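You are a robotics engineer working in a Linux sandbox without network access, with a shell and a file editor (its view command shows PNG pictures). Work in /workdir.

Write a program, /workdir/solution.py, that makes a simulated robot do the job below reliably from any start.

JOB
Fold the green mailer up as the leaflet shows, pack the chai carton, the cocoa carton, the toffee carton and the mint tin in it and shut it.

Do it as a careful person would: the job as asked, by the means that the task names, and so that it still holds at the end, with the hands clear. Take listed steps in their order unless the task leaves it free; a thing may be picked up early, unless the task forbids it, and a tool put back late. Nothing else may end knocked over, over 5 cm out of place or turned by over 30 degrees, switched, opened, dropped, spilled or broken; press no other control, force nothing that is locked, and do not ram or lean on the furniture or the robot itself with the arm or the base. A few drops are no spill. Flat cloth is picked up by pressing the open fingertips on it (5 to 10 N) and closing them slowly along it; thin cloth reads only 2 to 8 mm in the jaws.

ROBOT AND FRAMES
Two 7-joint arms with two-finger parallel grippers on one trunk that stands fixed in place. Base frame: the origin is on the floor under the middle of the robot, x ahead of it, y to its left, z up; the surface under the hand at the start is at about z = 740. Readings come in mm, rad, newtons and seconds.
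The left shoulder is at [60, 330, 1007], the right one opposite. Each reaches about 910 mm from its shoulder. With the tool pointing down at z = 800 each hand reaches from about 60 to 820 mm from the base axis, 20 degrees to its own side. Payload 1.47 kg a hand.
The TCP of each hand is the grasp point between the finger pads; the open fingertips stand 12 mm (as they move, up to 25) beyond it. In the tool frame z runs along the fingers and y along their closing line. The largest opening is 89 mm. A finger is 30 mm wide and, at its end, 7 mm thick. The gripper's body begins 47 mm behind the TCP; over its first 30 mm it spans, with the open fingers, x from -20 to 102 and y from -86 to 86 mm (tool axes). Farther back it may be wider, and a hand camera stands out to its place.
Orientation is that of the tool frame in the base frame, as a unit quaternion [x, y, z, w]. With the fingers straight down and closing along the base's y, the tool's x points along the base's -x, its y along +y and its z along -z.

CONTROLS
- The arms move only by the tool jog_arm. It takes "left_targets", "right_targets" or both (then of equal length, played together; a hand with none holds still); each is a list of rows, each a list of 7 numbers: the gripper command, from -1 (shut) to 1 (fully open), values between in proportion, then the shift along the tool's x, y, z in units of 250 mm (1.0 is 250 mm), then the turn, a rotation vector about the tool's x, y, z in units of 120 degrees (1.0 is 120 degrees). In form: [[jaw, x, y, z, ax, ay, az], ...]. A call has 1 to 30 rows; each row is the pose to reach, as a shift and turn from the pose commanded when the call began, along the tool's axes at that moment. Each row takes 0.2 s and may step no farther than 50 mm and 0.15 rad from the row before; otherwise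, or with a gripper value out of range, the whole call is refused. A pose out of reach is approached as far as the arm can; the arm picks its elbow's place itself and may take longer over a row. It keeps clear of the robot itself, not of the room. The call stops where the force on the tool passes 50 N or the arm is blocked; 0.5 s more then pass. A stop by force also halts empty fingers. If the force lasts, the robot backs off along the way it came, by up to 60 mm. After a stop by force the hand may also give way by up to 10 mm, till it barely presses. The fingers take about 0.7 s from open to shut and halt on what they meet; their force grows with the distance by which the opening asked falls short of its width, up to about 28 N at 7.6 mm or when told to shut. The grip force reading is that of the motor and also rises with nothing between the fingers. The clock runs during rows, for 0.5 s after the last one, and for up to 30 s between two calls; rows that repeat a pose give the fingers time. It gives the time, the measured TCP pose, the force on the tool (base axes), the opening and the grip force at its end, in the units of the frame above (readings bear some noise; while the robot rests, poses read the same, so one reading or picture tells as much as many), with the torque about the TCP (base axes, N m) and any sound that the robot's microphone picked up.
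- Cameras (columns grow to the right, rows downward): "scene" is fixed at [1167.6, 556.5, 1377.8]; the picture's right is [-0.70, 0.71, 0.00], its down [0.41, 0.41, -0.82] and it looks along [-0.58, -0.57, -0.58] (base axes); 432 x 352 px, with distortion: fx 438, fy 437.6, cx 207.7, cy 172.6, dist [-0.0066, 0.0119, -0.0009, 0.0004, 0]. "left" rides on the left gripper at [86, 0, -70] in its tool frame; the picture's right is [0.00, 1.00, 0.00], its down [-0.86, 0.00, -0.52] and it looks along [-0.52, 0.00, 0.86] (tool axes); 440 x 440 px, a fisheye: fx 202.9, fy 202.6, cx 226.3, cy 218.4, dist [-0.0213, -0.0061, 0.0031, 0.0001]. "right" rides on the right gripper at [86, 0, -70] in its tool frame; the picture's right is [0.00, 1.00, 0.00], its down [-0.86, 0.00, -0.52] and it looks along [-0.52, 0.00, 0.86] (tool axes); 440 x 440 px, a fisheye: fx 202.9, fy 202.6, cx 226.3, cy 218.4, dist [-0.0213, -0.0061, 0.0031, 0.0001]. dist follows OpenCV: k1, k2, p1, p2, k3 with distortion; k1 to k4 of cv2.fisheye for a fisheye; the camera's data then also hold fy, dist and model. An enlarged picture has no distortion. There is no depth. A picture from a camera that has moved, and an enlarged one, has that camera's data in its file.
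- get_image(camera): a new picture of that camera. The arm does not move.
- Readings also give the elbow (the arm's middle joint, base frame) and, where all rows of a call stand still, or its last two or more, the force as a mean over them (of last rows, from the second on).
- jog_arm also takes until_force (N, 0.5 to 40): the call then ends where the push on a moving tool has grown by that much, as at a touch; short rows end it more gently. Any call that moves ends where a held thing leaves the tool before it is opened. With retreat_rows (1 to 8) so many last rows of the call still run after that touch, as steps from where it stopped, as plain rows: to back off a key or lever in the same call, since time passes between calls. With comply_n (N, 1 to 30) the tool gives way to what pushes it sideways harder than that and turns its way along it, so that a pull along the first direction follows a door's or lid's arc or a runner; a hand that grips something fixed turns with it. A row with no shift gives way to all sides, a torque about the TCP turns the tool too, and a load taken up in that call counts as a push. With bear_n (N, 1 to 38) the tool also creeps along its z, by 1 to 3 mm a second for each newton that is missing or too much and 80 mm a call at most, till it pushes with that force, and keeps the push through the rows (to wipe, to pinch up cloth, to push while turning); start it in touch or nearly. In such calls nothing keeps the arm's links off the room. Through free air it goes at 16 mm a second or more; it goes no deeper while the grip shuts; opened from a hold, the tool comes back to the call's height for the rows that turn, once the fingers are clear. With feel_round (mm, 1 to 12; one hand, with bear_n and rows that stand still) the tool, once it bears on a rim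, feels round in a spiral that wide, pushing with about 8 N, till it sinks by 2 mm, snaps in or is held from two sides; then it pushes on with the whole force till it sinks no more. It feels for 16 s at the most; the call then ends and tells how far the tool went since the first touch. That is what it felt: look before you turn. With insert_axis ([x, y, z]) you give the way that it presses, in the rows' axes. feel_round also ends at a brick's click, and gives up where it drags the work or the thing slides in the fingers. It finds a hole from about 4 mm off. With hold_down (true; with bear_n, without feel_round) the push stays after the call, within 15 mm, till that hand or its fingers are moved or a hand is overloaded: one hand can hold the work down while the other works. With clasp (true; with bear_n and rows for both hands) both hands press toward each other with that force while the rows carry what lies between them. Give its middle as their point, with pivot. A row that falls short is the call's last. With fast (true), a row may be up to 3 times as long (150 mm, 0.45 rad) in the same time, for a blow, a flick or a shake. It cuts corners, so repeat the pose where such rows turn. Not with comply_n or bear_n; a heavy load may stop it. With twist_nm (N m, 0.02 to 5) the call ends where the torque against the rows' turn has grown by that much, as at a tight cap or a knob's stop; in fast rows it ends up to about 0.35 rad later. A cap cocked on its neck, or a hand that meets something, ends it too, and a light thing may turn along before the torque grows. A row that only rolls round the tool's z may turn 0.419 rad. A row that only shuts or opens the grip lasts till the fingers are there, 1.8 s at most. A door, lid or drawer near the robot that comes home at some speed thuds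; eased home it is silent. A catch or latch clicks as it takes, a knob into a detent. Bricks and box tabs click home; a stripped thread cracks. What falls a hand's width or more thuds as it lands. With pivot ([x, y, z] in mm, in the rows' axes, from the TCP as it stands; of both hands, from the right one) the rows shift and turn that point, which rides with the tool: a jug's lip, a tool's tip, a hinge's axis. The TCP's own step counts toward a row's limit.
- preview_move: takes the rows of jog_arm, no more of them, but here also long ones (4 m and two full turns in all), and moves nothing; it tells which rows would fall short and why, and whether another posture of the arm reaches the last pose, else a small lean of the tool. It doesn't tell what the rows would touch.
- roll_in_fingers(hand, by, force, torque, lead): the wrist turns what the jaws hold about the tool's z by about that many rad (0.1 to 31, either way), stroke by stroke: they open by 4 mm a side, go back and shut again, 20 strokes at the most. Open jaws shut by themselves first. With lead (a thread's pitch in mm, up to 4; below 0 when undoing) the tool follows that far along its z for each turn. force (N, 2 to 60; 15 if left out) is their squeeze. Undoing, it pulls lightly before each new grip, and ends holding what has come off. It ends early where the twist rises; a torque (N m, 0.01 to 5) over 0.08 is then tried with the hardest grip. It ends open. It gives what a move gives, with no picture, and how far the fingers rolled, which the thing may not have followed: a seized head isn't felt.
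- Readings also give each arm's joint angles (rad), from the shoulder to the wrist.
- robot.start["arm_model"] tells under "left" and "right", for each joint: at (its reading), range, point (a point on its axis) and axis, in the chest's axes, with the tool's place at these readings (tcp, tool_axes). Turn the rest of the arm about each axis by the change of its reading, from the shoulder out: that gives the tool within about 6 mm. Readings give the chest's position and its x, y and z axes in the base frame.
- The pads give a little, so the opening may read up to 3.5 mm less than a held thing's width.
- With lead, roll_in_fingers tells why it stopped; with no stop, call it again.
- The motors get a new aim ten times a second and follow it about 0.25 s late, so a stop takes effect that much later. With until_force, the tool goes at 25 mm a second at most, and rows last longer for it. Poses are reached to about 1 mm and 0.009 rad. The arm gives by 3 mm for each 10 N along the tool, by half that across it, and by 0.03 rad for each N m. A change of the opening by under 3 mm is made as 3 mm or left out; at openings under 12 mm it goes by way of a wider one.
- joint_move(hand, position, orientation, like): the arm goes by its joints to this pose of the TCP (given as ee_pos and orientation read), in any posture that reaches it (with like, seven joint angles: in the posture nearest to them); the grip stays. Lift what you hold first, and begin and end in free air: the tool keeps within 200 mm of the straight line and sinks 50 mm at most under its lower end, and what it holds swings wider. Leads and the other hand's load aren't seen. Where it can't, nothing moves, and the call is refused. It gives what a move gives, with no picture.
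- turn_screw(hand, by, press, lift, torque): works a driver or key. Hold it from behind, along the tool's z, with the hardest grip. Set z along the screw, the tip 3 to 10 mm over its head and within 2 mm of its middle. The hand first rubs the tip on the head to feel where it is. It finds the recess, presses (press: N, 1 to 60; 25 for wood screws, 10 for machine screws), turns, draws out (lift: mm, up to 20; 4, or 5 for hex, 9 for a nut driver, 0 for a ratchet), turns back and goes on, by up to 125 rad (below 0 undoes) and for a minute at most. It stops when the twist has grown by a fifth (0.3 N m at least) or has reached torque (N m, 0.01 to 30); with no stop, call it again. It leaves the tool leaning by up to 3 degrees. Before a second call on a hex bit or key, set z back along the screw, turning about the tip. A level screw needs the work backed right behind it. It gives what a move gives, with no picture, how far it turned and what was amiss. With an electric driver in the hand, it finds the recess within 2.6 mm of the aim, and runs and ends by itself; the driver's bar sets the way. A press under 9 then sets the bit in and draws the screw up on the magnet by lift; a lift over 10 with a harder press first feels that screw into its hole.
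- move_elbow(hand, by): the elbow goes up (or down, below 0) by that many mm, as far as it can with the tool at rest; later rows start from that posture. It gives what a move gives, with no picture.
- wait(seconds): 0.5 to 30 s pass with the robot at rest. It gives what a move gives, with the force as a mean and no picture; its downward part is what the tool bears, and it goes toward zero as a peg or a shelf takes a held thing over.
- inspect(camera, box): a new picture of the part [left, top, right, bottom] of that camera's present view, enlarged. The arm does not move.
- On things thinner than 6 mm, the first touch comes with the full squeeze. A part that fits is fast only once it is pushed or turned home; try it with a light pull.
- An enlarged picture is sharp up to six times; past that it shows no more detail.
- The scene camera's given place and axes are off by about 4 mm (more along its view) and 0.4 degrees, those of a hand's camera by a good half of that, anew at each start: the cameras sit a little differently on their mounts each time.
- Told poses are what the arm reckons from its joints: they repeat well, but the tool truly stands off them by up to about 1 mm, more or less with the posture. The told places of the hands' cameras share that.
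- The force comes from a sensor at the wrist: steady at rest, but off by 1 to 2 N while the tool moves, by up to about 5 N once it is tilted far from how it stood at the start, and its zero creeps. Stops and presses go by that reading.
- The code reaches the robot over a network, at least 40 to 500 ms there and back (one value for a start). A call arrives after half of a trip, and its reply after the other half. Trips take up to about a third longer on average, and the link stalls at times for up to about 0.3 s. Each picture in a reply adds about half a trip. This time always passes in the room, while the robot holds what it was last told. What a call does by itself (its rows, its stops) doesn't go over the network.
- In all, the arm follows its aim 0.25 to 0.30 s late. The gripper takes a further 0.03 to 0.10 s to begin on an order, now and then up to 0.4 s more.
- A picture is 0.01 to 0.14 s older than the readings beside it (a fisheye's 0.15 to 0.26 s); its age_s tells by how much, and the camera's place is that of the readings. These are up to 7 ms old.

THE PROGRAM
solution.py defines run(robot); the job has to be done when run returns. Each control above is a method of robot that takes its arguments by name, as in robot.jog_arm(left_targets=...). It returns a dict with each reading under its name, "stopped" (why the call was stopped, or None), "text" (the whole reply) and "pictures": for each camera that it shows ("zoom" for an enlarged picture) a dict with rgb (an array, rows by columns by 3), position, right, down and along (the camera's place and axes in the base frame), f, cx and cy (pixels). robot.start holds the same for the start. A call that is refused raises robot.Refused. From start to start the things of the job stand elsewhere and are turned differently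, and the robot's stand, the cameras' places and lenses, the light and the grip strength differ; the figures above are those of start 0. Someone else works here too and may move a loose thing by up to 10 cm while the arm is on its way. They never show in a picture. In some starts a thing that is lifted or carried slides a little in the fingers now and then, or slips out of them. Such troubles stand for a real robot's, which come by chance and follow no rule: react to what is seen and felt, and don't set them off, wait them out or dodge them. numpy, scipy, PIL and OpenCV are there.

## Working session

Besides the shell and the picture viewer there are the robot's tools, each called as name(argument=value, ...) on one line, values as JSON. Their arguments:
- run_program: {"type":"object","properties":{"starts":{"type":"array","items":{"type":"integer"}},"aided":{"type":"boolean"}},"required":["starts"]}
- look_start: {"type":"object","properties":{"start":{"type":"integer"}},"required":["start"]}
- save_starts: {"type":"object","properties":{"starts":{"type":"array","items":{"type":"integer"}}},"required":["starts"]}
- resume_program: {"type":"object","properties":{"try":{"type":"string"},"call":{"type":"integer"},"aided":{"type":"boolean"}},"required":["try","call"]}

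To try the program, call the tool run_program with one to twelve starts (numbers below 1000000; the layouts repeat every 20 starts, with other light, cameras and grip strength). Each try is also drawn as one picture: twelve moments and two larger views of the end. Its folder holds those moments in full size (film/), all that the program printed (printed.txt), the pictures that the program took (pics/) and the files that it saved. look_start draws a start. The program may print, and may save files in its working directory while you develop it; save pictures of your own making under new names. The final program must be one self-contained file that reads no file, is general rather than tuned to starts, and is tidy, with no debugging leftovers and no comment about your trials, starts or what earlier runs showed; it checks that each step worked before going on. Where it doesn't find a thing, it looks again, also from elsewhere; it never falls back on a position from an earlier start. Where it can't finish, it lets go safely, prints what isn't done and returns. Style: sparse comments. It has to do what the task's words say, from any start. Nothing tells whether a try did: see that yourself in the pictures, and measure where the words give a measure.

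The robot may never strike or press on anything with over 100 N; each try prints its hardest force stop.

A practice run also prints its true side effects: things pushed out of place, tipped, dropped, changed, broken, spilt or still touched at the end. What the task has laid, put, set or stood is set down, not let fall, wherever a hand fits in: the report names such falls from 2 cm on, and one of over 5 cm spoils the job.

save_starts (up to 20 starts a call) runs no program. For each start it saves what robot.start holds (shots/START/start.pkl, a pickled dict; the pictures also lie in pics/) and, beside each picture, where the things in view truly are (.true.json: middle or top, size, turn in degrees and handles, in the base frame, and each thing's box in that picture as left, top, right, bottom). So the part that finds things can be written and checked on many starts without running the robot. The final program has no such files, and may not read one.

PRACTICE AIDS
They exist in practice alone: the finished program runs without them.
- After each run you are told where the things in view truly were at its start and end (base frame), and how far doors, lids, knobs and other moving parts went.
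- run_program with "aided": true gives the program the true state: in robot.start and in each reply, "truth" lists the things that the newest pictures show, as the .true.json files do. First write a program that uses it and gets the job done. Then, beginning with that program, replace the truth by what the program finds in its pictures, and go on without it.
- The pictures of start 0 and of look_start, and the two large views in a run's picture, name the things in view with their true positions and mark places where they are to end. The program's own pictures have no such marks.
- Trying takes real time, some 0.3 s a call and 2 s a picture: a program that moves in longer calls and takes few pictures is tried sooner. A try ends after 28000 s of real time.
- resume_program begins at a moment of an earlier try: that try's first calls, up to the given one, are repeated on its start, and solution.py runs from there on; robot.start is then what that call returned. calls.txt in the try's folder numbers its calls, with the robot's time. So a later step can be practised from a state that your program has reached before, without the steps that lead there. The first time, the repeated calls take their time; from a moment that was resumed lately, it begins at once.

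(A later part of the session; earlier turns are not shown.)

```bash
cd /workdir && cat src/d_job.py src/e_run.py
```

```text
class Job:
    def __init__(self, robot):
        self.robot, self.arms = robot, Arms(robot)
        self.mounts = {camera: np.zeros(6) for camera in ('scene', *HANDS)}
        self.box = self.edge = self.leaflet = self.jars = None
        self.views, self.bends, self.goods, self.packed = [], {}, {}, []

    def move(self, side, *tips, **how):
        self.arms.go({HAND[side]: [self.box.tip(*t) for t in tips]}, **how)

    def rise(self, side, by=90):
        self.arms.go({HAND[side]: [self.arms.shifted(HAND[side], by * Z)]})

    def park(self, *sides):
        """Hands go out of the way and look toward the mailer."""
        places = {1: vec(560, self.edge + 130, 1020), -1: vec(560, min(-330, self.edge - 500), 1110)}
        with suppress(OutOfReach):
            self.arms.go({HAND[s]: [(places[s], tool(vec(-.15, .45 * s, 1), X), 89)] for s in sides})
        for side in sides:
            self.arms.straighten(HAND[side])

    def look(self):
        self.arms.wait(.5)
        self.views = [View(camera, self.robot.get_image(camera=camera)['pictures'][camera], mount)
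                      for camera, mount in self.mounts.items()]
        return self.views

    def find_box(self):
        """Tells how far the mailer lies from where it was thought to be."""
        for _ in range(3):
            found = find_mailer(self.look(), mailer_faces(self.bends), self.box)
            if found:
                self.box, expected = found, self.box
                return found.gap(expected)
            for side in HAND:
                if TABLE + 90 < self.arms.pose(HAND[side])[0][2] < TABLE + 400:
                    self.rise(side, 60)
        raise Failed('the mailer is not to be seen')

    def bend(self, *panel):
        return find_bend(self.views, self.box, self.bends, panel)

    def survey(self):
        """Find the blank, the table's edge and the leaflet, and learn from the blank how the cameras sit."""
        faces, first = mailer_faces({}), self.look()
        self.box = find_blank(first)
        for height in (190, 240, 290):
            x, y, _ = self.box.world(BALANCE) if self.box else np.mean([self.arms.pose(hand)[0] for hand in HANDS], 0)
            views = []
            for headings in ((120,), (60, 0)):
                self.arms.go({HAND[s]: [(vec(x - 40, y + 130 * s, TABLE + height), turn(Z, -s * a) @ tool(Z, X), 89)
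                                        for a in headings] for s in HAND})
                views += self.look()
            self.box = find_blank(self.views)
            if self.box and Frame.gap(*[refine([scene], green, faces, self.box, (18, 8, 4)) for scene in views[::3]]) < 3:
                self.box = refine(views, green, faces, self.box, (10, 6, 4, 3), calibrate=True)
                self.edge = find_table_edge(first + views, self.box.world(BALANCE)[1])
                if self.edge:
                    self.leaflet = find_leaflet(first + views, self.edge)
                    return
        raise Failed("the blank or the table's edge is not to be seen")

    def slide(self, shift):
        """Drag the flat blank under the fingertips; it lags behind them."""
        shift = shift * min(1, 110 / np.linalg.norm(shift))
        start = Frame(*(self.box.world(BALANCE) - .2 * shift)[:2], 90)
        self.park(-1)
        self.arms.go({'left': [start.tip(h * Z, UPRIGHT, 89) for h in (60, 4)]})
        self.arms.press('left', 8)
        self.arms.go({'left': [self.arms.shifted('left', 1.35 * shift)]}, step=20)
        self.rise(1, 140)

    def spin(self, degrees):
        """Turn the flat blank under the fingertips of both hands; it follows them half of the way."""
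        middle = Frame(*self.box.world(BALANCE)[:2], 90)

        def spot(side, angle):
            return turn(Z, angle) @ vec(85 * side, 0, 0)

        self.arms.go({HAND[s]: [middle.tip(spot(s, -degrees) + h * Z, tool(vec(.25 * s, 0, 1), s * X)) for h in (90, 7)] for s in HAND})
        for hand in HANDS:
            self.arms.press(hand, 7)
        self.arms.go({HAND[s]: [self.arms.shifted(HAND[s], middle.axes @ (spot(s, a) - spot(s, -degrees)))
                                for a in span(-degrees, degrees)] for s in HAND})
        self.arms.go({HAND[s]: [self.arms.shifted(HAND[s], by) for by in (40 * Z, 140 * Z + 60 * s * Y)] for s in HAND})
        yaw = self.box.yaw + .8 * degrees
        self.box = Frame(*(middle.origin - turn(Z, yaw) @ BALANCE)[:2], yaw)

    def lay_out(self):
        """Bring the blank's front wall out over the table's left edge."""
        for _ in range(20):
            off = wrap(163 - self.box.yaw)
            if abs(off) > 30:
                shift = vec(460, self.edge - 140, TABLE) - self.box.world(BALANCE)
                if np.linalg.norm(shift) > 45:
                    self.slide(shift)
                else:
                    self.spin(np.clip(off - 15 * np.sign(off), -45, 45))
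            else:
                overhang = self.box.world([(18, -88, 0), (46, -77, 0)])[:, 1].min() - self.edge
                shift = vec(480 - off - self.box.origin[0], 14 - overhang, 0)
                if abs(shift[0]) < 22 and abs(shift[1]) < 7:
                    return
                self.slide(shift)
            self.find_box()
        raise Failed('the blank does not follow the fingers')

    def reach_wall(self, end):
        """Pinch a flat wall where it overhangs the table, unless the blank has been moved."""
        roll, outward = (-12, -8) if end == BACK else (0, 0)
        self.move(1, on_wall(end, 0, 24, 66, outward, 60, roll), on_wall(end, 0, 24, 66, outward, 0, roll))
        if self.find_box() > 6:
            self.rise(1, 120)
            return False
        self.move(1, on_wall(end, 0, 24, 66, outward, 0, roll), on_wall(end, 0, 24, 10, roll=roll))
        self.move(1, on_wall(end, 0, 24, roll=roll), on_wall(end, 0, 10, roll=roll), on_wall(end, 0), step=10, settle=3)
        return True

    def raise_wall(self, end, middle):
        """Overfold the pinched wall; it is then held upright with the blank at middle."""
        self.arms.go({'left': [self.box.toward(middle, (a - 50) / 70).tip(*on_wall(end, a, lift=2 * cs(1.4 * a)[1]))
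                               for a in span(0, 128, 6)]})
        self.box = middle
        zero = self.moment(end)
        for angle in span(131, 137 if end == BACK else 149, 3):
            self.move(1, on_wall(end, angle, lift=(130 - angle) / 4))
            if abs(self.moment(end) - zero) > (.55 if end == BACK else .9):
                break
        self.arms.wait(8)
        self.move(1, *[on_wall(end, a, lift=.5) for a in span(angle, 90)])
        self.bends['back' if end == BACK else 'front', 0] = 90

    def moment(self, end):
        """The left hand's torque about a wall's crease."""
        arm = (self.arms.pose('left')[0] - self.box.world([0, 51.6 * end, 1.5])) / 1000
        return (self.arms.torque('left') + np.cross(arm, self.arms.force('left'))) @ self.box.axes[:, 0]

    def grip(self, side):
        """A hand's present pose in the mailer's frame."""
        tcp, axes, opening = self.arms.aim[HAND[side]]
        return self.box.local(tcp + axes[:, 2] * finger_length(opening)), self.box.axes.T @ axes, opening

    def carry(self, side, goal):
        grip = self.grip(side)
        path = [self.box.toward(goal, u).tip(*backed(grip, 0, 1)) for u in span(0, 1, .1)]
        self.arms.go({HAND[side]: [*path, goal.tip(*grip)]})
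        self.box = goal

    def fold_front(self):
        for _ in range(4):
            self.lay_out()
            self.park(1, -1)
            if self.reach_wall(FRONT):
                self.raise_wall(FRONT, self.box)
                return
        raise Failed('the blank does not stay in its place')

    def fold_back(self):
        goal = Frame(490, self.edge - 82, 60)
        for _ in range(4):
            self.carry(1, goal)
            self.move(1, on_wall(FRONT, 90, 30), on_wall(FRONT, 90, 30), on_wall(FRONT, 90, 30, 120))
            placed = self.find_box() < 9
            if self.bend('front', 0) < 65:
                raise Failed('the front wall does not stay up')
            if placed:
                self.move(1, (vec(165, 110, 150), tool(vec(1, .2, .8), -Y), 24))
                if self.reach_wall(BACK):
                    self.raise_wall(BACK, Frame(480, self.edge - 75, 90))
                    return
            self.move(1, on_wall(FRONT, 88, 30, 120), on_wall(FRONT, 88, 30), on_wall(FRONT, 88), on_wall(FRONT, 90), settle=3)
        raise Failed('the blank does not stay in its place')

    def fold_ear(self, side, end):
        """Sweep an ear round by its foot, far enough for it to spring back to square."""
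        def at(x, y, z, outward, backward):
            axes = tool(vec(side * outward, backward, 1), vec(side * backward, -1, -backward))
            return vec(side * x, y, z + np.abs(axes[2, :2]) @ [15, 6.8]), axes

        there, away = EAR_SWEEPS[end]
        self.move(side, *[at(*key) for key in there[:2]])
        self.move(side, *[at(*key) for key in there[2:]], step=10)
        self.arms.wait(3)
        self.move(side, *[at(*key) for key in away], step=25)

    def roll_side(self, side, tipping):
        """Raise a side flap from below and roll it over the ears.

        Where the table is under the flap, the other hand first tips the box by some degrees."""
        def tipped(by, point, axes, opening):
            edge, tilt = vec(-89 * side, 0, 0), turn(Y, -side * by)
            return self.box.tip(edge + tilt @ (point - edge), tilt @ axes, opening)

        worker, holder, grip = HAND[side], HAND[-side], self.grip(-side)
        self.arms.heard = ''
        self.move(side, astride(side, 250, 210, 50))
        self.arms.go({holder: [tipped(by, *grip) for by in span(0, tipping)]}, swing=.1)
        self.arms.go({worker: [tipped(tipping, *astride(side, x, z, 90)) for x, z in ((250, 30), (240, -50), (172, -50))]})
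        paths = {worker: [], holder: []}
        for angle in span(-27, 108, 6):
            c, s = cs(angle)
            lean = np.clip(115 - angle, 50, 90)
            by = max(0, tipping + lean - 90)
            paths[worker].append(tipped(by, *astride(side, 88.2 + 87 * c, 1.5 + 87 * s, lean)))
            paths[holder].append(tipped(by, *grip))
        self.arms.go(paths, step=15)
        over = [(42, 50, 55), (42, 30, 55), (40, 15, 50), (32, 5, 44), (22, 0, 37)]
        self.move(side, *[astride(side, 90.5, *key, -1) for key in over], step=5, swing=.1)
        self.move(side, *[astride(side, 90.5, z, 0, opening, -1) for z, opening in ((21, 30), (23, 14))], step=2)
        self.bends.update({(name, side): 90 for name in SIDE_WALL})

    def seat_tab(self, side):
        """Squeeze the rolled wall and stroke it downward till its tab clicks."""
        for opening in (8, 7, 8.5, 5):
            self.move(side, on_side(side, opening, 1), step=2, settle=2)
            for lift in range(-3, -22, -3):
                self.move(side, on_side(side, opening, lift), step=2)
                if 'click' in self.arms.heard:
                    return
                if self.arms.force(HAND[side])[2] > 26:
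                    break
            self.arms.ease(HAND[side], 14)
            self.move(side, on_side(side, 14, 1), step=3)
        raise Failed('the tab did not click into its slot')

    def fold_side(self, side, tipping):
        self.move(side, (vec(200 * side, 0, 170), tool(vec(side, -.2, 1), -Y), 60))
        self.find_box()
        for end, ear in ((BACK, 'back ear'), (FRONT, 'front ear')):
            self.fold_ear(side, end)
            self.bends[ear, side] = 90
        self.find_box()
        print('ears', self.bend('back ear', side), self.bend('front ear', side))
        self.roll_side(side, tipping)
        self.seat_tab(side)

    def fold_right(self):
        self.fold_side(-1, 40)
        self.arms.ease('right', 0)
        self.move(1, on_wall(BACK, 88, 24), on_wall(BACK, 88, 24), on_wall(BACK, 88, 24, 100), on_wall(BACK, 88, 24, 130, lift=20))

    def fold_left(self):
        self.fold_side(1, 0)
        self.arms.ease('left', 36)
        self.move(1, on_side(1, 36, 110))
        self.park(1)
        self.carry(-1, Frame(475, np.clip(0, self.edge - 180, self.edge - 110), 90))
        self.move(-1, on_side(-1, 36), on_side(-1, 36), on_side(-1, 36, 80), (vec(-130, -100, 170), UPRIGHT, 60))

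    def find_goods(self):
        """Find the goods that are still to be packed, and the jars behind them."""
        self.goods, wanted = {}, [name for name in SIZES if name not in self.packed]
        self.park(1, -1)
        for x, height in ((740, 190), (660, 260), (760, 260)):
            self.arms.go({HAND[s]: [(vec(x, self.edge - 240 + 130 * s, TABLE + height), tool(vec(-.6, 0, 1), X), 89)] for s in HAND})
            views = self.look()
            self.goods = {name: frame for name in wanted if (frame := self.goods.get(name) or find_good(views, name, SIZES[name]))}
            if len(self.goods) == len(wanted):
                known = [(block_faces(SIZES[name]), frame) for name, frame in self.goods.items()]
                self.jars = find_jars(views, known, self.leaflet[:, 1].max(), self.edge)
                return
        raise Failed('not to be seen: ' + ', '.join(name for name in wanted if name not in self.goods))

    def obstacles(self, apart):
        goods = [surface(block_faces(SIZES[name]), frame) for name, frame in self.goods.items() if name != apart]
        return np.vstack([self.leaflet, self.jars, surface(mailer_faces(self.bends), self.box), *goods])

    def holds(self, side):
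        return self.arms.opening(HAND[side]) > self.arms.aim[HAND[side]][2] + 5

    def pick(self, name, side, grip):
        """Grip a good after a last look at it; gives the shut grip."""
        hand, size, expected = HAND[side], SIZES[name], self.goods[name]
        self.park(1, -1)
        self.arms.go({hand: [expected.tip(*backed(grip, 70, 50)), expected.tip(*backed(grip, 50))]})
        frame = find_good(self.look(), name, size, expected)
        if frame:
            frame = self.goods[name] = Frame(*frame.origin[:2], expected.yaw + wrap(frame.yaw - expected.yaw, 180))
        if not frame or frame.gap(expected) > 14:
            raise Failed(f'the {name} has been moved')
        self.arms.go({hand: [frame.tip(*backed(grip, 35)), frame.tip(*grip)]}, step=15)
        width = size[np.abs(grip[1][:2, 1]).argmax()]
        shut = (*grip[:2], width - 16)
        self.arms.go({hand: [(*frame.tip(*grip[:2], width)[:2], shut[2])]}, settle=4)
        if abs(self.arms.opening(hand) + 1.5 - width) > 4:
            raise Failed(f'the {name} is not square between the fingers')
        return shut

    def set_down(self, side, place, shut, opening):
        hand = HAND[side]
        self.arms.go({hand: [place.tip(*backed(shut, 0, 12))]}, step=15)
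        if not self.holds(side):
            raise Failed('a good slipped out of the fingers')
        self.arms.go({hand: [place.tip(*backed(shut, 0, -1))]}, step=2.5, until_force=4)
        self.arms.go({hand: [self.arms.shifted(hand, 0 * Z, opening)]}, settle=3)

    def fetch(self, name):
        """Bring a good that is far off or hemmed in to where it can be gripped for packing."""
        size, points = SIZES[name], self.obstacles(name)
        cost, way = fetching_grip(self.goods[name], size, points)
        print('fetch', name, cost)
        if cost > 100:
            raise Failed(f'no hand gets at the {name}')
        side, grip = way

        def path(goal, grip):
            return [self.goods[name].toward(goal, u).tip(*backed(grip, 0, 32)) for u in np.linspace(0, 1, 5)]

        def trouble(goal):
            later = packing_grip(goal, size, points)[0]
            if later > PACKABLE - 3:
                return np.inf
            return later + risk(HAND[side], [*path(goal, grip)[1:], goal.tip(*grip), goal.tip(*backed(grip, 30, 50))], points)

        goals = [Frame(x, y, self.goods[name].yaw + by) for x in range(580, 720, 25) for by in range(-60, 61, 30)
                 for y in np.arange(self.leaflet[:, 1].max() + 80, self.edge - 60, 30)]
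        cost, goal = cheapest([(goal.gap(self.goods[name]) / 15, [goal]) for goal in goals], trouble)
        if not goal:
            raise Failed(f'there is no room to take a new grip on the {name}')
        goal, = goal
        print('  to', goal.origin, goal.yaw, cost)
        shut = self.pick(name, side, grip)
        self.arms.go({HAND[side]: path(goal, shut)}, step=30)
        self.set_down(side, goal, shut, grip[2])
        self.arms.go({HAND[side]: [goal.tip(*backed(grip, 30, 50)), goal.tip(*backed(grip, 20, 130))]})
        self.goods[name] = find_good(self.look(), name, size, goal) or goal

    def stow(self, name, side, grip):
        """The narrow goods go side by side on the mailer's floor, the wide ones on top of them."""
        count = len(self.packed)
        floor = 3 + (SIZES[self.packed[count - 2]][2] if count > 1 else 0)
        spot = vec((26.5 if count < 2 else 30) * (-1) ** count, -1, floor)
        shut = self.pick(name, side, grip)
        self.rise(side, 78)
        grip = (*on_good(SIZES[name], -90, -8)[:2], shut[2])

        def above(y, lift, opening=shut[2]):
            return grip[0] + vec(spot[0], y, lift), grip[1], opening

        self.move(side, above(-70, 78))
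        self.find_box()
        if not self.holds(side):
            raise Failed(f'the {name} slipped out of the fingers')
        self.move(side, above(spot[1], 76))
        opening = SIZES[name][1] + 7
        self.set_down(side, self.box, above(spot[1], floor), opening)
        self.move(side, above(spot[1], floor + 20, opening), step=8)
        self.move(side, above(spot[1], 80, opening), above(-20, 105, 80))
        view = self.look()[1 + HANDS.index(HAND[side])]
        top = self.box.world(spot + grid(np.arange(-14, 15, 2), np.arange(-20, 21, 2), [SIZES[name][2]]))
        print('in box', view.at(view.coloured(name), top).mean())
        self.move(side, above(-110, 150, 80))
        self.packed.append(name)
        del self.goods[name]

    def pack(self):
        self.find_box()
        self.find_goods()
        for name in SIZES:
            for tries_left in range(6, -1, -1):
                if name in self.packed:
                    break
                try:
                    cost, way = packing_grip(self.goods[name], SIZES[name], self.obstacles(name))
                    print('pack', name, cost)
                    if cost < PACKABLE:
                        self.stow(name, *way)
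                    else:
                        self.fetch(name)
                except Failed as e:
                    print('retry', e)
                    if not tries_left:
                        raise
                    self.let_go()
                    self.find_goods()

    def fold_tuck(self):
        """Pinch the upright lid's tuck flap at its end and crease it."""
        def at(angle, opening=0, back=0):
            flap, along = turn(X, angle), turn(Y, -22) @ X
            return vec(0, 51.6, 159.1) + flap @ (vec(56, 0, 29) + back * along), flap @ tool(along, Z), opening

        self.move(1, at(0, 60, 75), at(0, 60, 10))
        self.move(1, at(0, 50), at(0, 10), at(0), step=10, settle=3)
        self.move(1, *[at(a) for a in span(0, 124)])
        self.arms.wait(4)
        self.move(1, *[at(a) for a in span(124, 70)], at(70, 24), at(70, 24), at(70, 24, 100))

    def fold_wing(self, side):
        """Push a wing round with one open finger, then squeeze it against the lid so that it springs back to square."""
        def at(angle, radius, opening, swing):
            axes = tool(vec(side * cs(swing)[0], cs(swing)[1], .7), Z)
            across = axes[:, 1] * np.sign(axes[1, 1])
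            corner = vec(side * (77 + radius * cs(angle)[0]), 51.6 - radius * cs(angle)[1], 112)
            return corner + across * opening / 2 - 15 * axes[:, 0], axes, opening

        self.move(side, at(-20, 100, 50, 10), at(-50, 42, 50, 15))
        self.move(side, *[at(a, np.interp(a, [-50, 0, 60], [42, 30, 36]), 50, np.interp(a, [40, 100], [15, 0]))
                          for a in span(-50, 115)], step=10)
        self.move(side, *[at(a, 36, 36 * cs(a)[1] + np.interp(a, [115, 135], [12, 1.5]), 0) for a in span(115, 162)], step=5)
        self.arms.wait(3)
        self.move(side, at(120, 45, 50, 0), at(90, 60, 70, 0), at(35, 120, 70, 0), step=20)

    def shut_lid(self):
        """One finger leads the lid down while the other bends the tuck flap in behind the front wall."""
        def on_lid(angle, along, bend=0, beyond=0):
            return vec(0, 51.6, 59.5) + turn(X, angle) @ (along * Z + turn(X, bend) @ vec(0, 1.5, beyond))

        def between(rear, front):
            return (rear + front) / 2, tool(np.cross(X, rear - front), -X), np.linalg.norm(rear - front)

        def guide(angle, along, bend, beyond, lag=0):
            return between(on_lid(angle - lag, along), on_lid(angle, 99.6, bend, beyond))

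        def press(angle, opening, slope):
            return between(on_lid(angle, 66), on_lid(angle, 66) - opening * turn(X, slope) @ Y)

        point, axes, opening = between(vec(0, 62, 152), on_lid(0, 99.6, 66, 38))
        self.move(-1, behind(20, 110, 40), behind(15, 20))
        self.move(-1, behind(), step=5)
        self.move(1, (point - 50 * axes[:, 2], axes, opening))
        self.move(1, (point, axes, opening), between(vec(0, 62, 140), on_lid(2, 99.6, 90, 36)), step=15)
        for key in ((20, 74, 104, 36, 5), (35, 68, 110, 36, 2), (48, 66, 116, 35), (58, 66, 116, 34), (66, 66, 112, 33), (70, 66, 110, 31)):
            self.move(1, guide(*key), step=8)
        for key in ((72, 62, 22), (78, 62, 12), (86, 62, 4), (89, 62, 2), (91, 62, 2)):
            self.move(1, press(*key), step=8)

    def hold_corner(self, side):
        point, axes, opening = on_corner(side, 30, 50)
        for _ in range(3):
            self.move(side, (point + vec(40 * side, 0, 20), axes, opening))
            if self.find_box() < 10:
                break
        self.move(side, (point, axes, opening), on_corner(side, 30), on_corner(side), settle=3)
        if self.arms.opening(HAND[side]) < 4:
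            raise Failed('the side wall is not between the fingers')

    def leave_corner(self, side):
        point, axes, opening = on_corner(side, 30, 50)
        self.move(side, on_corner(side, 30), on_corner(side, 30), (point, axes, opening), (point + 70 * side * X, axes, opening))

    def fold_flaps(self):
        self.park(1, -1)
        self.hold_corner(-1)
        self.move(1, (vec(190, 50, 220), tool(vec(1, 0, .8), -Y), 60))
        self.fold_tuck()
        self.bends['tuck', 0] = 72
        self.fold_wing(1)
        self.bends['wing', 1] = 92
        self.hold_corner(1)
        self.leave_corner(-1)
        self.fold_wing(-1)
        self.bends['wing', -1] = 92
        self.leave_corner(1)
        self.move(1, (vec(170, -45, 110), UPRIGHT, 50), (vec(150, 20, 240), UPRIGHT, 50))
        self.find_box()
        print('flaps', self.bend('lid', 0), self.bend('tuck', 0), self.bend('wing', 1), self.bend('wing', -1))

    def shut(self):
        self.shut_lid()
        self.rise(1)
        self.move(-1, behind(15, 20), behind(20, 110, 90))
        self.bends['lid', 0] = self.bends['tuck', 0] = 90
        self.park(1, -1)
        self.arms.wait(5)
        self.find_box()
        if self.bend('lid', 0) < 85:
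            raise Failed('the lid does not stay shut')

    def let_go(self):
        for hand in HANDS:
            if self.arms.pose(hand)[0][2] < TABLE + 200:
                with suppress(Failed):
                    if self.arms.opening(hand) > max(30, self.arms.aim[hand][2] + 5):
                        self.arms.go({hand: [self.arms.shifted(hand, -110 * Z)]}, step=4, until_force=4)
                with suppress(Failed):
                    self.arms.ease(hand, min(89, self.arms.opening(hand) + 12))
                    back = -70 * self.arms.aim[hand][1][:, 2]
                    self.arms.go({hand: [self.arms.shifted(hand, back + up * Z) for up in (0, 70)]}, step=20)


STEPS = (('finding the blank', Job.survey), ('raising the front wall', Job.fold_front), ('raising the back wall', Job.fold_back),
         ('locking the right wall', Job.fold_right), ('locking the left wall', Job.fold_left), ('packing the goods', Job.pack),
         ("folding the lid's flaps", Job.fold_flaps), ('shutting the lid', Job.shut))


def run(robot):
    job = Job(robot)
    for i, (_, step) in enumerate(STEPS):
        try:
            step(job)
        except (Failed, robot.Refused) as why:
            print(f"Not done: {', '.join(name for name, _ in STEPS[i:])} ({why}).")
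            with suppress(Failed, robot.Refused):
                job.let_go()
            return
    print('The mailer is folded, packed and shut.')
```

```bash
cd /workdir && cat src/c_grips.py && cat dev/dbg.py && cat mk.sh res.py ed.py
```

```text
# The mailer is worked with its lid toward the robot: side +1 (its +x) is the left hand's.
HAND = {1: 'left', -1: 'right'}
UPRIGHT = tool(Z, -Y)
FRONT, BACK = -1, 1
PACKABLE = 14
# Ways of the shut fingertips, in and out: x, y, height, and the hand's outward and backward slope.
EAR_SWEEPS = {
    BACK: ([(205, 66, 70, 1.5, -.3), (126, 82, 17, 1.5, -.3), (127, 62, 17, 1.4, -.6), (126, 44, 17, 1.2, -.75),
            (116, 26, 17, 1, -.55), (100, 14, 17, .8, -.35), (85, 6, 17, .5, -.25), (70, 8, 17, .3, -.25),
            (60, 16, 17, .2, -.3), (53, 24, 17, .1, -.35)],
           [(60, 16, 17, .2, -.3), (70, 8, 17, .3, -.25), (85, 6, 17, .5, -.25), (104, 8, 24, .8, -.35), (175, -10, 80, 1, -.2)]),
    FRONT: ([(190, -85, 80, 1, 0), (120, -90, 7, 1, 0), (125, -62, 7, 1, 0), (122, -45, 7, 1, 0), (112, -29, 6, 1, -.1),
             (95, -19, 6, .8, -.15), (80, -19, 6, .5, -.15), (66, -19, 6, .3, -.12), (54, -22.5, 6, .2, -.1)],
            [(66, -19, 6, .2, -.12), (80, -19, 6, .5, -.15), (98, -19, 8, .8, -.15), (175, -25, 80, 1, 0)])}


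def on_wall(end, angle, opening=0, back=0, outward=0, lift=0, roll=0):
    """A pinch on the front wall from its free edge, or on the back wall from between ear and wing."""
    wall = turn(X, end * angle)
    x, along, camera = (73, turn(Z, 33) @ X, -Y) if end == BACK else (32, turn(Z, 20) @ -Y, -X)
    point = vec(0, 51.6 * end, 1.5 + lift) + wall @ (vec(x, (31 + outward) * end, 0) + back * along)
    return point, wall @ turn(along, roll) @ tool(along, camera), opening


def on_side(side, opening=0, lift=0):
    return vec(84.9 * side, -7, 22 + lift), tool(vec(0, -.12, 1), -Y), opening


def on_corner(side, opening=0, lift=0):
    """A grip on a finished side wall that leaves room for the lid's flaps."""
    return vec(84.9 * side, -22 - lift / 2, 38 + lift), tool(vec(0, -.55, 1), -Y), opening


def behind(gap=0, aside=0, lift=0):
    """The right hand's shut fingers as a stop behind the back wall."""
    axes = tool(vec(-1, .45, .65), -Y)
    return vec(-8 - aside, 53.3 + gap, 43 + lift) + Y * (np.abs(axes[1, :2]) @ [15, 6.8]), axes, 0


def astride(side, x, z, lean, opening=55, pad=1):
    """Open fingers across a side flap, by the place of the inner (1) or outer (-1) pad's tip."""
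    c, s = cs(lean)
    half = pad * opening / 2
    return vec(side * (x + half * c), -7, z - half * s), tool(vec(side * s, -.12 * min(1, 2 * c), c), -Y), opening


def on_good(size, heading, lean, nearer=0):
    """A grip across a good, the camera toward heading and the wrist leaning away from it."""
    about, (c, s) = turn(Z, heading), cs(lean)
    height = 4 + 16 * s if lean > 10 else size[2] - 13
    return about @ vec(8 * s - nearer, 0, height), about @ tool(vec(-s, 0, c), X), np.abs(about[:2, 1]) @ size[:2] + 22


def backed(grip, by, lift=0):
    point, axes, opening = grip
    return point - by * axes[:, 2] + lift * Z, axes, opening


def surface(faces, frame, step=12):
    """Points spread over a thing's faces."""
    points = []
    for corners, *_ in faces:
        rim = np.vstack([np.linspace(a, b, int(np.linalg.norm(b - a) / step) + 1, endpoint=False)
                         for a, b in zip(corners, np.roll(corners, -1, 0))])
        points += [rim, (rim[::2] + corners.mean(0)) / 2]
    return frame.world(np.vstack(points))


def arm_line(hand, pose):
    """Shoulder, raised elbow, wrist and the root of the hand."""
    shoulder, along = SHOULDERS[hand], pose[1][:, 2]
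    root = pose[0] - 247 * along
    wrist = root + 76 * unit(np.cross(along, np.cross(shoulder - root, along)))
    way, length = unit(wrist - shoulder), np.linalg.norm(wrist - shoulder)
    out = (length ** 2 + 298 ** 2 - 351 ** 2) / (2 * length)
    return shoulder, shoulder + out * way + np.sqrt(max(0, 298 ** 2 - out ** 2)) * unit(Z - way * way[2]), wrist, root


def stretch(hand, pose):
    shoulder, _, wrist, _ = arm_line(hand, pose)
    return np.linalg.norm(wrist - shoulder)


def room(hand, pose, points):
    """How near the hand or its forearm comes to these points."""
    tcp, axes, opening = pose
    half, tip = opening / 2, finger_length(opening)
    blocks = np.array([[(-16, 0, tip - 42), (16, half + 7, tip)], [(-9, 0, tip - 50), (9, half + 20, tip - 9)],
                       [(-9, 0, tip - 70), (9, half + 31, tip - 28)], [(-20, 0, -110), (20, half + 42, tip - 52)],
                       [(-25, 0, -150), (35, 51, -47)], [(-40, 0, -290), (40, 45, -85)], [(-55, 0, -120), (0, 17, -80)],
                       [(0, 0, -120), (108, 22, -58)]])
    local = (points - tcp) @ axes
    local[:, 1] = np.abs(local[:, 1])
    outside = np.maximum(blocks[:, :1] - local, local - blocks[:, 1:])
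    nearest = np.min(np.linalg.norm(np.maximum(outside, 0), axis=-1) + np.minimum(outside.max(-1), 0))
    _, elbow, wrist, root = arm_line(hand, pose)
    for a, b in ((elbow, wrist), (wrist, root)):
        part = np.clip((points - a) @ (b - a) / np.sum((b - a) ** 2), 0, 1)
        nearest = min(nearest, np.linalg.norm(points - a - part[:, None] * (b - a), axis=1).min() - 55)
    return nearest


def risk(hand, poses, points):
    """What speaks against a way: a stretched arm and little room."""
    longest = max(stretch(hand, pose) for pose in poses)
    if longest > 645:
        return np.inf
    return max(0, longest - 605) ** 2 / 60 + max(0, 18 - min(room(hand, pose, points) for pose in poses)) ** 2 / 12


def cheapest(options, extra):
    """The (cost, option) that is least once its extra cost is added."""
    best = np.inf, None
    for cost, option in sorted(options, key=lambda o: o[0]):
        if cost < best[0]:
            best = min(best, (cost + extra(*option), option), key=lambda o: o[0])
    return best


def best_grip(frame, grips, points):
    return cheapest([(cost - side * frame.origin[1] / 100, (side, grip)) for cost, grip in grips for side in HAND],
                    lambda side, grip: risk(HAND[side], [frame.tip(*backed(grip, by)) for by in (0, 60)], points))


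def packing_grip(frame, size, points):
    """The grip with which a good fits between the walls and the hand stays off the open lid."""
    headings = [h for h in (0, 180) if abs(wrap(frame.yaw + h)) < 125]
    return best_grip(frame, [(abs(wrap(frame.yaw + h)) / 40, on_good(size, h, -8)) for h in headings], points)


def fetching_grip(frame, size, points):
    grips = [(lean / 8 + abs(twist) / 3 + nearer / 3 + square % 180 / 45, on_good(size, square + twist, lean, nearer))
             for square in range(0, 360, 90) if abs(wrap(frame.yaw + square)) < 100
             for twist in (0, -12, 12) for lean in (0, 15, 25, 35, 45, 55) for nearer in (0, 10)]
    return best_grip(frame, [(cost, (*grip[:2], min(grip[2], 88))) for cost, grip in grips], points)


_LOG=open('log.txt','w') if not globals().get('LOCAL') else None
_print=print
def print(*a):
    if _LOG: _LOG.write(' '.join(map(str,a))+'\n'); _LOG.flush()
    elif not globals().get('QUIET'): _print(*a)
def _truth(L): return {t['name'].replace('green mailer ',''):t for t in L.get('truth',[])}
_OLD={}
def _state(T,B=None,delta=False):
    if delta:
        val=lambda t:vec(t['now']) if 'now' in t else vec(*t.get('centre',[0]),t.get('yaw',0),t.get('tilt',0))
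        T={n:t for n,t in T.items() if np.abs(val(t)-_OLD.get(n,0)).max()>1.9}; _OLD.update({n:val(t) for n,t in T.items()})
    m=T.get('green mailer'); o=''
    if m: o+='M %s %.0f t%.0f '%(','.join('%.0f'%v for v in (B.local(m['centre']) if B else m['centre'])),m['yaw'],m['tilt'])
    for n in SIZES:
        if n in T: o+='%s %s %.0f t%.0f '%(n[:4],','.join('%.0f'%v for v in B.local(T[n]['centre'])),T[n]['yaw'],T[n]['tilt'])
    return o+' '.join('%s=%.0f'%(''.join(w[0] for w in n.split()) if ' ' in n else n,t['now']) for n,t in sorted(T.items()) if 'now' in t and (delta or abs(t['now'])>1.5))
def _note(s,reply):
    prev=s.last; s.last=L=reply; s.heard+=reply['text']; B=JOB.box or Frame(0,0,0); o='#%d t%.0f'%(_N[0],L['time'])
    for h in HANDS:
        p,R=s.pose(h); f=lambda v:','.join('%.0f'%x for x in v); moved=np.linalg.norm(p-prev[h+'_ee_pos'])>.6 or abs(prev[h+'_opening']-s.opening(h))>1
        F=s.force(h)@B.axes
        if moved or np.abs(s.force(h)-prev[h+'_ft_force']).max()>2: o+=' |%s'%h[0].upper()+(' %s o%.0f'%(f(B.local(p+R[:,2]*finger_length(s.opening(h)))),s.opening(h)) if moved else '')+(' F'+f(F) if np.abs(F).max()>.5 else '')+(' T'+f(100*s.torque(h)@B.axes) if np.abs(s.torque(h)).max()>.15 else '')
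    if globals().get('JOINTS'): o+=' q'+' '.join(','.join('%.1f'%v for v in L[h+'_joint angles']) for h in HANDS if np.linalg.norm(s.pose(h)[0]-prev[h+'_ee_pos'])>20)
    ex=[l for l in L['text'].split('\n') if l and not l.startswith(('left_','right_','time','chest','stopped')) and 'joints allow' not in l and 'so far' not in l]
    print(o,'|',_state(_truth(L),B,1),L['stopped'] or '',ex or '')
Arms.note=_note
import pickle,time as _time
_N=[0]; _T={}; _S={}
class _Proxy:
    def __init__(s,r): s.r=r; s.start=r.start; s.Refused=r.Refused
    def __getattr__(s,n):
        def f(**k):
            _N[0]+=1; r=getattr(s.r,n)(**k); _T.update(_truth(r)); return r
        return f
_ji=Job.__init__
def _init(s,robot):
    global JOB; JOB=s; s.box=None; _ji(s,_Proxy(robot))
    if globals().get('STATE'):
        d=pickle.loads(STATE); s.mounts=d['mounts']; s.box=Frame(*d['box']); s.goods={n:Frame(*f) for n,f in d['goods'].items()}; s.arms.aim=d['aim']; _N[0]=d['n']
        for k in ('edge','leaflet','jars','bends','packed'): setattr(s,k,d[k])
Job.__init__=_init
def _dump(s,name):
    if not s.box: return
    fr=lambda f:(*f.origin[:2],f.yaw)
    _S[_N[0]]=name,pickle.dumps(dict(n=_N[0],mounts=s.mounts,box=fr(s.box),goods={n:fr(f) for n,f in s.goods.items()},aim=s.arms.aim,**{k:getattr(s,k) for k in ('edge','leaflet','jars','bends','packed')}))
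    pickle.dump(_S,open('states.pkl','wb'))
def _err(f,n,p=360):
    if not f: return 'NONE'
    t=_T.get(n); return '%.0f,%.0f,%.0f s%.2f'%(*f.origin[:2],f.yaw,getattr(f,'score',0))+(' err %.1f,%.1f,%.1f'%(*(f.origin-t['centre'])[:2],wrap(f.yaw-t['yaw'],p)) if t else '')
_fm,_fg,_fb=find_mailer,find_good,find_bend
def find_mailer(v,faces,e):
    t=_time.process_time(); f=_fm(v,faces,e)
    if f: f.score=contrast(v,green,faces,f)[0]
    print('  SEE #%d box'%_N[0],_err(f,'green mailer'),'gap %.1f'%f.gap(e) if f else '','%.1fs'%(_time.process_time()-t)); return f
def find_good(v,name,*a,**k):
    f=_fg(v,name,*a,**k); print('  SEE #%d'%_N[0],name,_err(f,name,180)); return f
def find_bend(v,fr,b,p):
    a=_fb(v,fr,b,p); print('  BEND',p,a); return a
def zoom(j,P=(0,0,50),size=330):
    r=j.arms.robot
    if not hasattr(j,'_sc'): j._sc=r.start['pictures'].get('scene') or r.get_image(camera='scene')['pictures']['scene']
    c=j._sc; d=j.box.world(P)-c['position']; z=d@c['along']; u,v=c['cx']+c['f']*(d@c['right'])/z,c['cy']+c['f']*(d@c['down'])/z; w=min(170,c['f']*size/2/z)
    u=np.clip(u,w,432-w);v=np.clip(v,w,352-w); r=r.inspect(camera='scene',box=[int(u-w),int(v-w),int(u+w),int(v+w)])
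def _wrap(step):
    def f(j):
        _dump(j,step.__name__); print('STEP',step.__name__,'#%d t%.0f'%(_N[0],j.arms.last['time']))
        try: step(j)
        except Failed as e: print('FAILED',e); raise
        except Exception:
            import traceback; print('FAILED',traceback.format_exc()); raise
        finally:
            if j.box: zoom(j); print('END',_err(j.box,'green mailer'),'E%.0f'%(j.edge or 0),_state(_T,j.box))
    return f
_names=[s.__name__ for _,s in STEPS]
STEPS=[(n,_wrap(s)) for n,s in STEPS]
def only(a,b='shut'):
    global STEPS; STEPS=STEPS[_names.index(a):_names.index(b)+1]
#!/bin/bash
# mk.sh experiment.py : sources + debug hooks + experiment -> solution.py
cd /workdir; cat src/*.py dev/dbg.py $1 > solution.py; python3 -m py_compile solution.py
#!/usr/bin/env python3
# res.py run step [last step] : build a solution.py that resumes there; prints the call number
import sys,pickle,os
S=pickle.load(open(f'/workdir/runs/{sys.argv[1]}/states.pkl','rb')); n,(name,b)=[k for k in S.items() if k[1][0]==sys.argv[2]][-1]
open('/tmp/res.py','w').write(f'STATE={b!r}\nonly(*{sys.argv[2:4]!r})\n'+(open(sys.argv[4]).read() if len(sys.argv)>4 else '')); os.system('/workdir/mk.sh /tmp/res.py'); print('call',n)
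import glob
def rep(a,b,count=1):
    hits=[f for f in glob.glob('/workdir/src/*.py') if a in open(f).read()]
    assert len(hits)==1,(a,hits)
    s=open(hits[0]).read(); assert count==0 or s.count(a)==count,(a,s.count(a)); open(hits[0],'w').write(s.replace(a,b))
def redef(name,text):
    import re
    for f in glob.glob('/workdir/src/*.py'):
        s=open(f).read(); m=re.search(r'^( {0,4})def %s\(.*?(?=^ {0,%d}\S|\Z)'%(name,4 if re.search(r'^    def %s\('%name,s,re.M) else 0),s,re.M|re.S)
        if m:
            tail=m.group(0)[len(m.group(0).rstrip('\n')):]; open(f,'w').write(s[:m.start()]+(text.strip('\n')+tail if text else '')+s[m.end():]); return
    raise KeyError(name)
```

```bash
cd /workdir && cat src/b_eyes.py
```

```text
def rectangle(x0, x1, y0, y1):
    return [(x0, y0), (x1, y0), (x1, y1), (x0, y1)]


def mirrored(half):
    return half + [(-x, y) for x, y in half[::-1]]


def cut_blank():
    """The mailer's panels as {(name, side): (parent, point on the crease, its axis, outline)}, lying flat."""
    base, front, back, lid = ('base', 0), ('front', 0), ('back', 0), ('lid', 0)
    ear = [(85, 108), (107.8, 106.7), (132.8, 92.3), (132.8, 59.3), (128.5, 55), (85, 55)]
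    wing = [(77, 112.5), (86, 113.6), (97, 119.3), (116, 138.3), (126.2, 154.3), (126.2, 186), (77, 203.6)]
    panels = {base: (None, 0 * X, X, rectangle(-88.2, 88.2, -51.6, 51.6)),
              front: (base, -51.6 * Y, -X, mirrored([(86, -51.6), (86, -110), (11, -110), (5, -100)])),
              back: (base, 51.6 * Y, X, rectangle(-86, 86, 51.6, 109.6)),
              lid: (back, 109.6 * Y, X, rectangle(-77, 77, 109.6, 209.2)),
              ('tuck', 0): (lid, 209.2 * Y, X, mirrored([(72.7, 209.2), (72.7, 240), (68, 254), (60, 259.5), (50, 261.7)]))}
    for side in (1, -1):
        for name, parent, crease, outline in (
                ('front ear', front, 85, [(x, -y) for x, y in ear]), ('back ear', back, 85, ear), ('wing', lid, 77, wing),
                ('outer', base, 88.2, rectangle(88.2, 146.4, -53, 53)),
                ('top', ('outer', side), 146.4, rectangle(146.4, 153.1, -49, 49)),
                ('inner', ('top', side), 153.1, [(153.1, -48.7), (210, -46), (210, 46), (153.1, 48.7)])):
            panels[name, side] = parent, side * crease * X, -side * Y, [(side * x, y) for x, y in outline]
    return panels


PANELS = cut_blank()
SIDE_WALL = ('outer', 'top', 'inner')
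BALANCE = vec(0, 48, 0)
SIZES = {'mint tin': (54, 36, 18), 'toffee carton': (55, 36, 20), 'chai carton': (58, 40, 22), 'cocoa carton': (60, 40, 20)}
HUES = {'mint tin': (186, 212), 'toffee carton': (250, 295), 'chai carton': (12, 32), 'cocoa carton': (4, 30)}
GREEN = (105, 172)


def mailer_faces(angles):
    """The mailer with these creases bent, as faces: (corners, half of the thickness, whether it stands true)."""
    placed, faces = {None: (np.eye(3), 0 * X)}, []
    for name, (parent, crease, axis, outline) in PANELS.items():
        (axes, origin), bend = placed[parent], turn(axis, angles.get(name, 0))
        axes, origin = placed[name] = axes @ bend, origin + axes @ (crease - bend @ crease)
        faces.append((np.array(outline) @ axes[:, :2].T + origin + 1.5 * Z, 1.5 * axes[:, 2], name[0] in SIDE_WALL))
    return faces


def block_faces(size):
    foot = np.column_stack([np.array(rectangle(-.5, .5, -.5, .5)) * size[:2], np.zeros(4)])
    top = foot + size[2] * Z
    return [(face, 0 * Z, True) for face in (top, *(np.array([foot[i - 1], foot[i], top[i], top[i - 1]]) for i in range(4)))]


def grid(*axes):
    return np.stack(np.meshgrid(*axes, indexing='ij'), -1).astype(float)


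def ramp(values, low, high):
    return np.clip((values - low) / (high - low), 0, 1).astype(np.float32)


def sample(image, pixels):
    return map_coordinates(image, [pixels[..., 1], pixels[..., 0]], order=1, cval=np.nan)


class View:
    """A picture. mount is what is known of its camera's error: a shift and a small turn."""

    def __init__(self, camera, data, mount):
        self.camera, self.data, self.mount = camera, data, mount
        self.place = vec(*data['position'])
        self.axes = np.array([data['right'], data['down'], data['along']], float)
        self.rgb = cv2.GaussianBlur(np.asarray(data['rgb'], np.float32), (0, 0), .6)
        self.hue, self.saturation, self.value = cv2.split(cv2.cvtColor(self.rgb, cv2.COLOR_RGB2HSV))
        self.green = self.tinted(GREEN)

    def project(self, points):
        ray = (points - self.place) @ self.axes.T - self.mount[:3]
        x, y, z = np.moveaxis(ray @ Rot.from_rotvec(self.mount[3:]).as_matrix(), -1, 0)
        k = self.data.get('dist', [0] * 5)
        if self.data.get('model') == 'fisheye':
            r = np.hypot(x, y) + 1e-9
            angle = np.arctan2(r, z)
            scale = angle * np.polyval([*k[::-1], 1], np.minimum(angle, 1.4) ** 2) / r
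            x, y = x * scale, y * scale
        else:
            x, y = x / z, y / z
            r2 = x * x + y * y
            scale = np.polyval([k[4], k[1], k[0], 1], r2) + 2 * k[2] * y + 2 * k[3] * x
            x, y = x * scale + k[3] * r2, y * scale + k[2] * r2
        return np.stack([self.data['cx'] + self.data['f'] * x, self.data['cy'] + self.data.get('fy', self.data['f']) * y], -1)

    def tinted(self, hues):
        off = np.abs(wrap(self.hue - np.mean(hues))) - np.ptp(hues) / 2
        return ramp(off, 6, 0) * ramp(self.saturation, .15, .35) * ramp(self.value * self.saturation, 6, 14)

    def coloured(self, name):
        bright = ramp(self.value * self.saturation, 45, 75)
        return self.tinted(HUES[name]) * self.foreign * {'chai carton': bright, 'cocoa carton': 1 - bright}.get(name, 1)

    def scale(self, points):
        return self.data['f'] / np.linalg.norm(points - self.place, axis=-1)

    def at(self, image, points):
        return sample(image, self.project(points))

    def colours(self, points):
        pixels = self.project(points)
        return np.stack([sample(self.rgb[..., i], pixels) for i in range(3)], -1)

    @cached_property
    def foreign(self):
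        """How unlike the table's each pixel's colour is, whatever its shade."""
        def tint(rgb):
            return np.diff(np.log(rgb + 12), axis=-1)

        seen = self.colours(grid(np.arange(400, 950, 10), np.arange(-280, 200, 10), [TABLE]).reshape(-1, 3))
        seen = seen[(seen.min(1) > .55 * seen.max(1)) & (seen[:, 1] > 60)]
        table = np.median(seen[seen[:, 0] >= np.median(seen[:, 0])], 0)
        off = np.linalg.norm(tint(self.rgb) - tint(table), axis=-1)
        return np.maximum(ramp(off, .04, .2), ramp(self.value / table.max(), .45, .3))

    def rims(self, faces, frame):
        eye = frame.local(self.place)
        return [corners + half * np.sign(half @ (eye - corners[0])) for corners, half, _ in faces]

    def silhouette(self, faces, frame, scale=1):
        mask = np.zeros(np.multiply(self.hue.shape, scale), np.uint8)
        for rim in self.rims(faces, frame):
            rim = np.linspace(rim, np.roll(rim, -1, 0), 8, endpoint=False, axis=1).reshape(-1, 3)
            cv2.fillPoly(mask, [np.int32(np.round(16 * scale * self.project(frame.world(rim))))], 1, shift=4)
        return np.float32(mask)

    def outline(self, faces, frame, step):
        """Points on a thing's silhouette in its frame, the picture's step for 1 mm outward, and which are sure."""
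        points, along, sure = [], [], []
        for rim, (*_, true) in zip(self.rims(faces, frame), faces):
            for a, b in zip(rim, np.roll(rim, -1, 0)):
                count = int(np.linalg.norm(b - a) / step) + 1
                points += [a + (i + .5) / count * (b - a) for i in range(count)]
                along += [unit(b - a)] * count
                sure += [true or max(a[2], b[2]) < 5] * count
        points, mask = np.array(points), self.silhouette(faces, frame, 2)
        pixels = self.project(frame.world(points))
        across = (self.project(frame.world(points + along)) - pixels)[:, ::-1] * [1, -1]
        across *= (self.scale(frame.world(points)) / np.linalg.norm(across, axis=1))[:, None]
        way = np.nan_to_num(sample(mask, 2 * (pixels - 6 * across)) - sample(mask, 2 * (pixels + 6 * across)))
        keep = (np.abs(way) > .9) & (sample(mask, 2 * (pixels + 3 * way[:, None] * across)) < .5)
        return points[keep], (way[:, None] * across)[keep], np.array(sure)[keep]


def contrast(views, image, faces, frame, shifts=0 * X, gap=4):
    """How well a thing's silhouette shows in the views if it lies at this place, 1 at best."""
    total, count = 0, 1
    for view in views:
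        points, out, _ = view.outline(faces, frame, 3 * gap)
        pixels = view.project(frame.world(points) + np.reshape(shifts, (-1, 1, 3)))
        total += np.nansum(sample(image(view), pixels - gap * out) - sample(image(view), pixels + gap * out), 1)
        count += len(points)
    return total / count


def search(views, image, faces, frames, reach, step):
    """The best place within reach of one of these."""
    steps = np.arange(-(reach // step), reach // step + 1) * step
    shifts = grid(steps, steps, [0]).reshape(-1, 3)
    scores = np.array([contrast(views, image, faces, frame, shifts, step) for frame in frames])
    i, k = np.unravel_index(scores.argmax(), scores.shape)
    return Frame(*(frames[i].origin + shifts[k])[:2], frames[i].yaw)


def edges_near(view, image, faces, frame, reach):
    """Sure points of a silhouette, their outward steps, and where the picture shows them."""
    points, out, sure = view.outline(faces, frame, 5)
    line = view.project(frame.world(points)) + np.linspace(-reach, reach, 41)[:, None, None] * out
    pixel = out / np.linalg.norm(out, axis=1, keepdims=True)

    def drop(values, width):
        return np.nan_to_num(sample(values, line - width * pixel) - sample(values, line + width * pixel))

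    strength = np.linalg.norm([drop(view.rgb[..., i], .7) for i in range(3)], axis=0) * (drop(image(view), 2.5) > .4)
    best = strength.argmax(0)
    found = sure & (best % 40 > 0)
    return points[found], out[found], line[best, np.arange(len(best))][found]


def refine(views, image, faces, frame, reaches=(8, 5, 3), calibrate=False):
    """Fit a thing's place, and the cameras' mounts if asked, to the edges near its silhouette."""
    mounts = {view.camera: view.mount for view in views if calibrate}
    slack = np.ravel([vec(3, 3, 5, .005, .005, .005) * (1 if camera == 'scene' else .5) for camera in mounts])

    def misfit(values):
        for mount, part in zip(mounts.values(), (values[4:] * slack).reshape(-1, 6)):
            mount[:] = part
        errors = [values[3:] * 2, (values[:3] - first) / 30]
        for view, (points, out, seen) in edges.items():
            size = np.linalg.norm(out, axis=1)
            off = np.sum((view.project(Frame(*values[:3]).world(points)) - seen) * out, 1) / size + values[3]
            errors.append(np.arctan(off / np.hypot(.7, .5 * size) * 4 / reach) * reach / 4)
        return np.concatenate(errors)

    first = vec(*frame.origin[:2], frame.yaw)
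    values = np.r_[first, 0, np.ravel(list(mounts.values())) / slack]
    for reach in reaches:
        edges = {view: edges_near(view, image, faces, frame, reach) for view in views}
        values = least_squares(misfit, values, max_nfev=25).x
        misfit(values)
        frame = Frame(*values[:3])
    return frame


def green(view):
    return view.green


def foreign(view):
    return view.foreign


def find_blank(views):
    spots = grid(np.arange(200, 900, 5), np.arange(-400, 500, 5), [TABLE + 3])[:, :, 0]
    seen = np.nan_to_num([view.at(view.green, spots) for view in views]).sum(0) > 1.3
    _, labels, stats, _ = cv2.connectedComponentsWithStats(cv2.dilate(np.uint8(seen), np.ones((5, 5), np.uint8)))
    if len(stats) < 2:
        return None
    middle = spots[labels == 1 + stats[1:, 4].argmax()].mean(0)
    faces, frames = mailer_faces({}), [Frame(*(middle - turn(Z, yaw) @ BALANCE)[:2], yaw) for yaw in range(0, 360, 6)]
    frame = refine(views, green, faces, search(views, green, faces, frames, 60, 12), (18, 12, 8, 4))
    return frame if contrast(views, green, faces, frame, gap=8)[0] > .25 else None


def find_mailer(views, faces, expected):
    def fit(reach, turns, step):
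        frames = [Frame(*expected.origin[:2], expected.yaw + by) for by in turns]
        frame = refine(views, green, faces, search(views, green, faces, frames, reach, step), (1.5 * step, 4, 3))
        return contrast(views, green, faces, frame)[0], frame

    near, far = fit(16, (0, -3, 3, -7, 7), 4), fit(120, range(-42, 43, 6), 8)
    score, frame = far if far[0] > near[0] + .05 else near
    frame.score = score
    return frame if score > .15 else None


def find_bend(views, frame, bends, panel):
    """The angle of one crease that covers the most green and the least bare table."""
    def fit(angle):
        faces = mailer_faces({**bends, panel: angle})
        return sum(np.sum(view.silhouette(faces, frame) * (view.green + view.foreign - 1)) / view.scale(frame.origin) ** 2
                   for view in views) - abs(angle - bends.get(panel, 0))

    return max(range(-10, 131, 5), key=fit)


def find_table_edge(views, beyond):
    """The y of the table's left edge: a step in colour that all the views put on one line."""
    ys = np.arange(beyond, beyond + 400)
    spots = grid(np.arange(400, 1150, 3), ys, [TABLE])[:, :, 0]
    score = 0
    for view in views:
        shade = uniform_filter(np.log(np.nan_to_num(view.colours(spots)) + 12), (15, 3, 1))
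        bare = view.at(view.foreign, spots[:, :-4] - 4 * Y) < .5
        step = (bare * np.minimum(np.linalg.norm(shade[:, 4:] - shade[:, :-4], axis=-1), .2)).mean(0)
        score = score + np.sqrt(np.maximum(step[8:-8] - np.maximum(step[16:], step[:-16]), 0))
    return ys[10 + score.argmax()] if score.max() > .5 else None


def find_leaflet(views, edge):
    """Points on the leaflet, which leans at the right: the plane on which the views agree about its green drawings."""
    def sheet(foot, lean):
        x, up = np.moveaxis(grid(np.arange(250, 950, 8), np.arange(0, 330, 8)), -1, 0)
        return np.stack([x, foot - up * cs(lean)[1], TABLE + up * cs(lean)[0]], -1)

    def agreement(points):
        seen = np.nan_to_num([view.at(view.green, points[:, 3:]) for view in views])
        return np.sum(seen.sum(0) ** 2 - (seen ** 2).sum(0))

    points = max((sheet(foot, lean) for foot in np.arange(edge - 620, edge - 380, 6) for lean in range(20, 45, 5)), key=agreement)
    shown = np.nan_to_num([np.sign(view.at(view.foreign, points[:, 2:12]) - .2) - .4 for view in views]).sum((0, 2))
    middle = np.convolve(shown, np.ones(53), 'same').argmax()
    return points[max(0, middle - 27):middle + 28:2, ::2].reshape(-1, 3)


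def find_good(views, name, size, near=None):
    """A good's place on the table, anywhere or near a given one."""
    faces, images = block_faces(size), {view: view.coloured(name) for view in views}
    spots = grid(np.arange(300, 1020, 4), np.arange(-450, 400, 4), [TABLE + size[2] / 2])[:, :, 0]
    votes = uniform_filter(np.nan_to_num([view.at(images[view], spots) for view in views]).sum(0), 9)
    best, found = .08, None
    for _ in range(1 if near else 4):
        spot = near.origin if near else spots.reshape(-1, 3)[votes.argmax()]
        votes[np.linalg.norm(spots - spot, axis=-1) < 45] = 0
        frame = search(views, images.get, faces, [Frame(*spot[:2], yaw) for yaw in range(0, 180, 12)], 12, 4)
        for first in filter(None, (frame, near)):
            frame = refine(views, foreign, faces, first, (6, 4, 3))
            frame.score = score = contrast(views, images.get, faces, frame)[0] * max(0, contrast(views, foreign, faces, frame)[0])
            if score > best:
                best, found = score, frame
    return found


def find_jars(views, known, right, left):
    """Points on the jars: upright columns behind which no view shows bare table or a known thing."""
    spots = grid(np.arange(760, 1020, 4), np.arange(right + 50, left - 50, 4), TABLE + vec(15, 35, 50, 62))
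    seen = []
    for view in views:
        explained = cv2.dilate(sum(view.silhouette(*thing) for thing in known), np.ones((5, 5))) * (view.camera != 'scene')
        seen.append(uniform_filter(1 - (view.at(view.foreign * (explained == 0), spots) < .1).mean(-1), 9))
    score, spots, points = np.min(seen, 0), spots[:, :, 0] - 15 * Z, []
    while score.max() > .75:
        distance = np.linalg.norm(spots - spots.reshape(-1, 3)[score.argmax()], axis=-1)
        middle = spots[(distance < 25) & (score > score.max() - .1)].mean(0)
        points += [middle + turn(Z, a) @ vec(26, 0, z) for a in range(0, 360, 30) for z in range(10, 81, 14)]
        score[distance < 55] = 0
    return np.reshape(points, (-1, 3))
```

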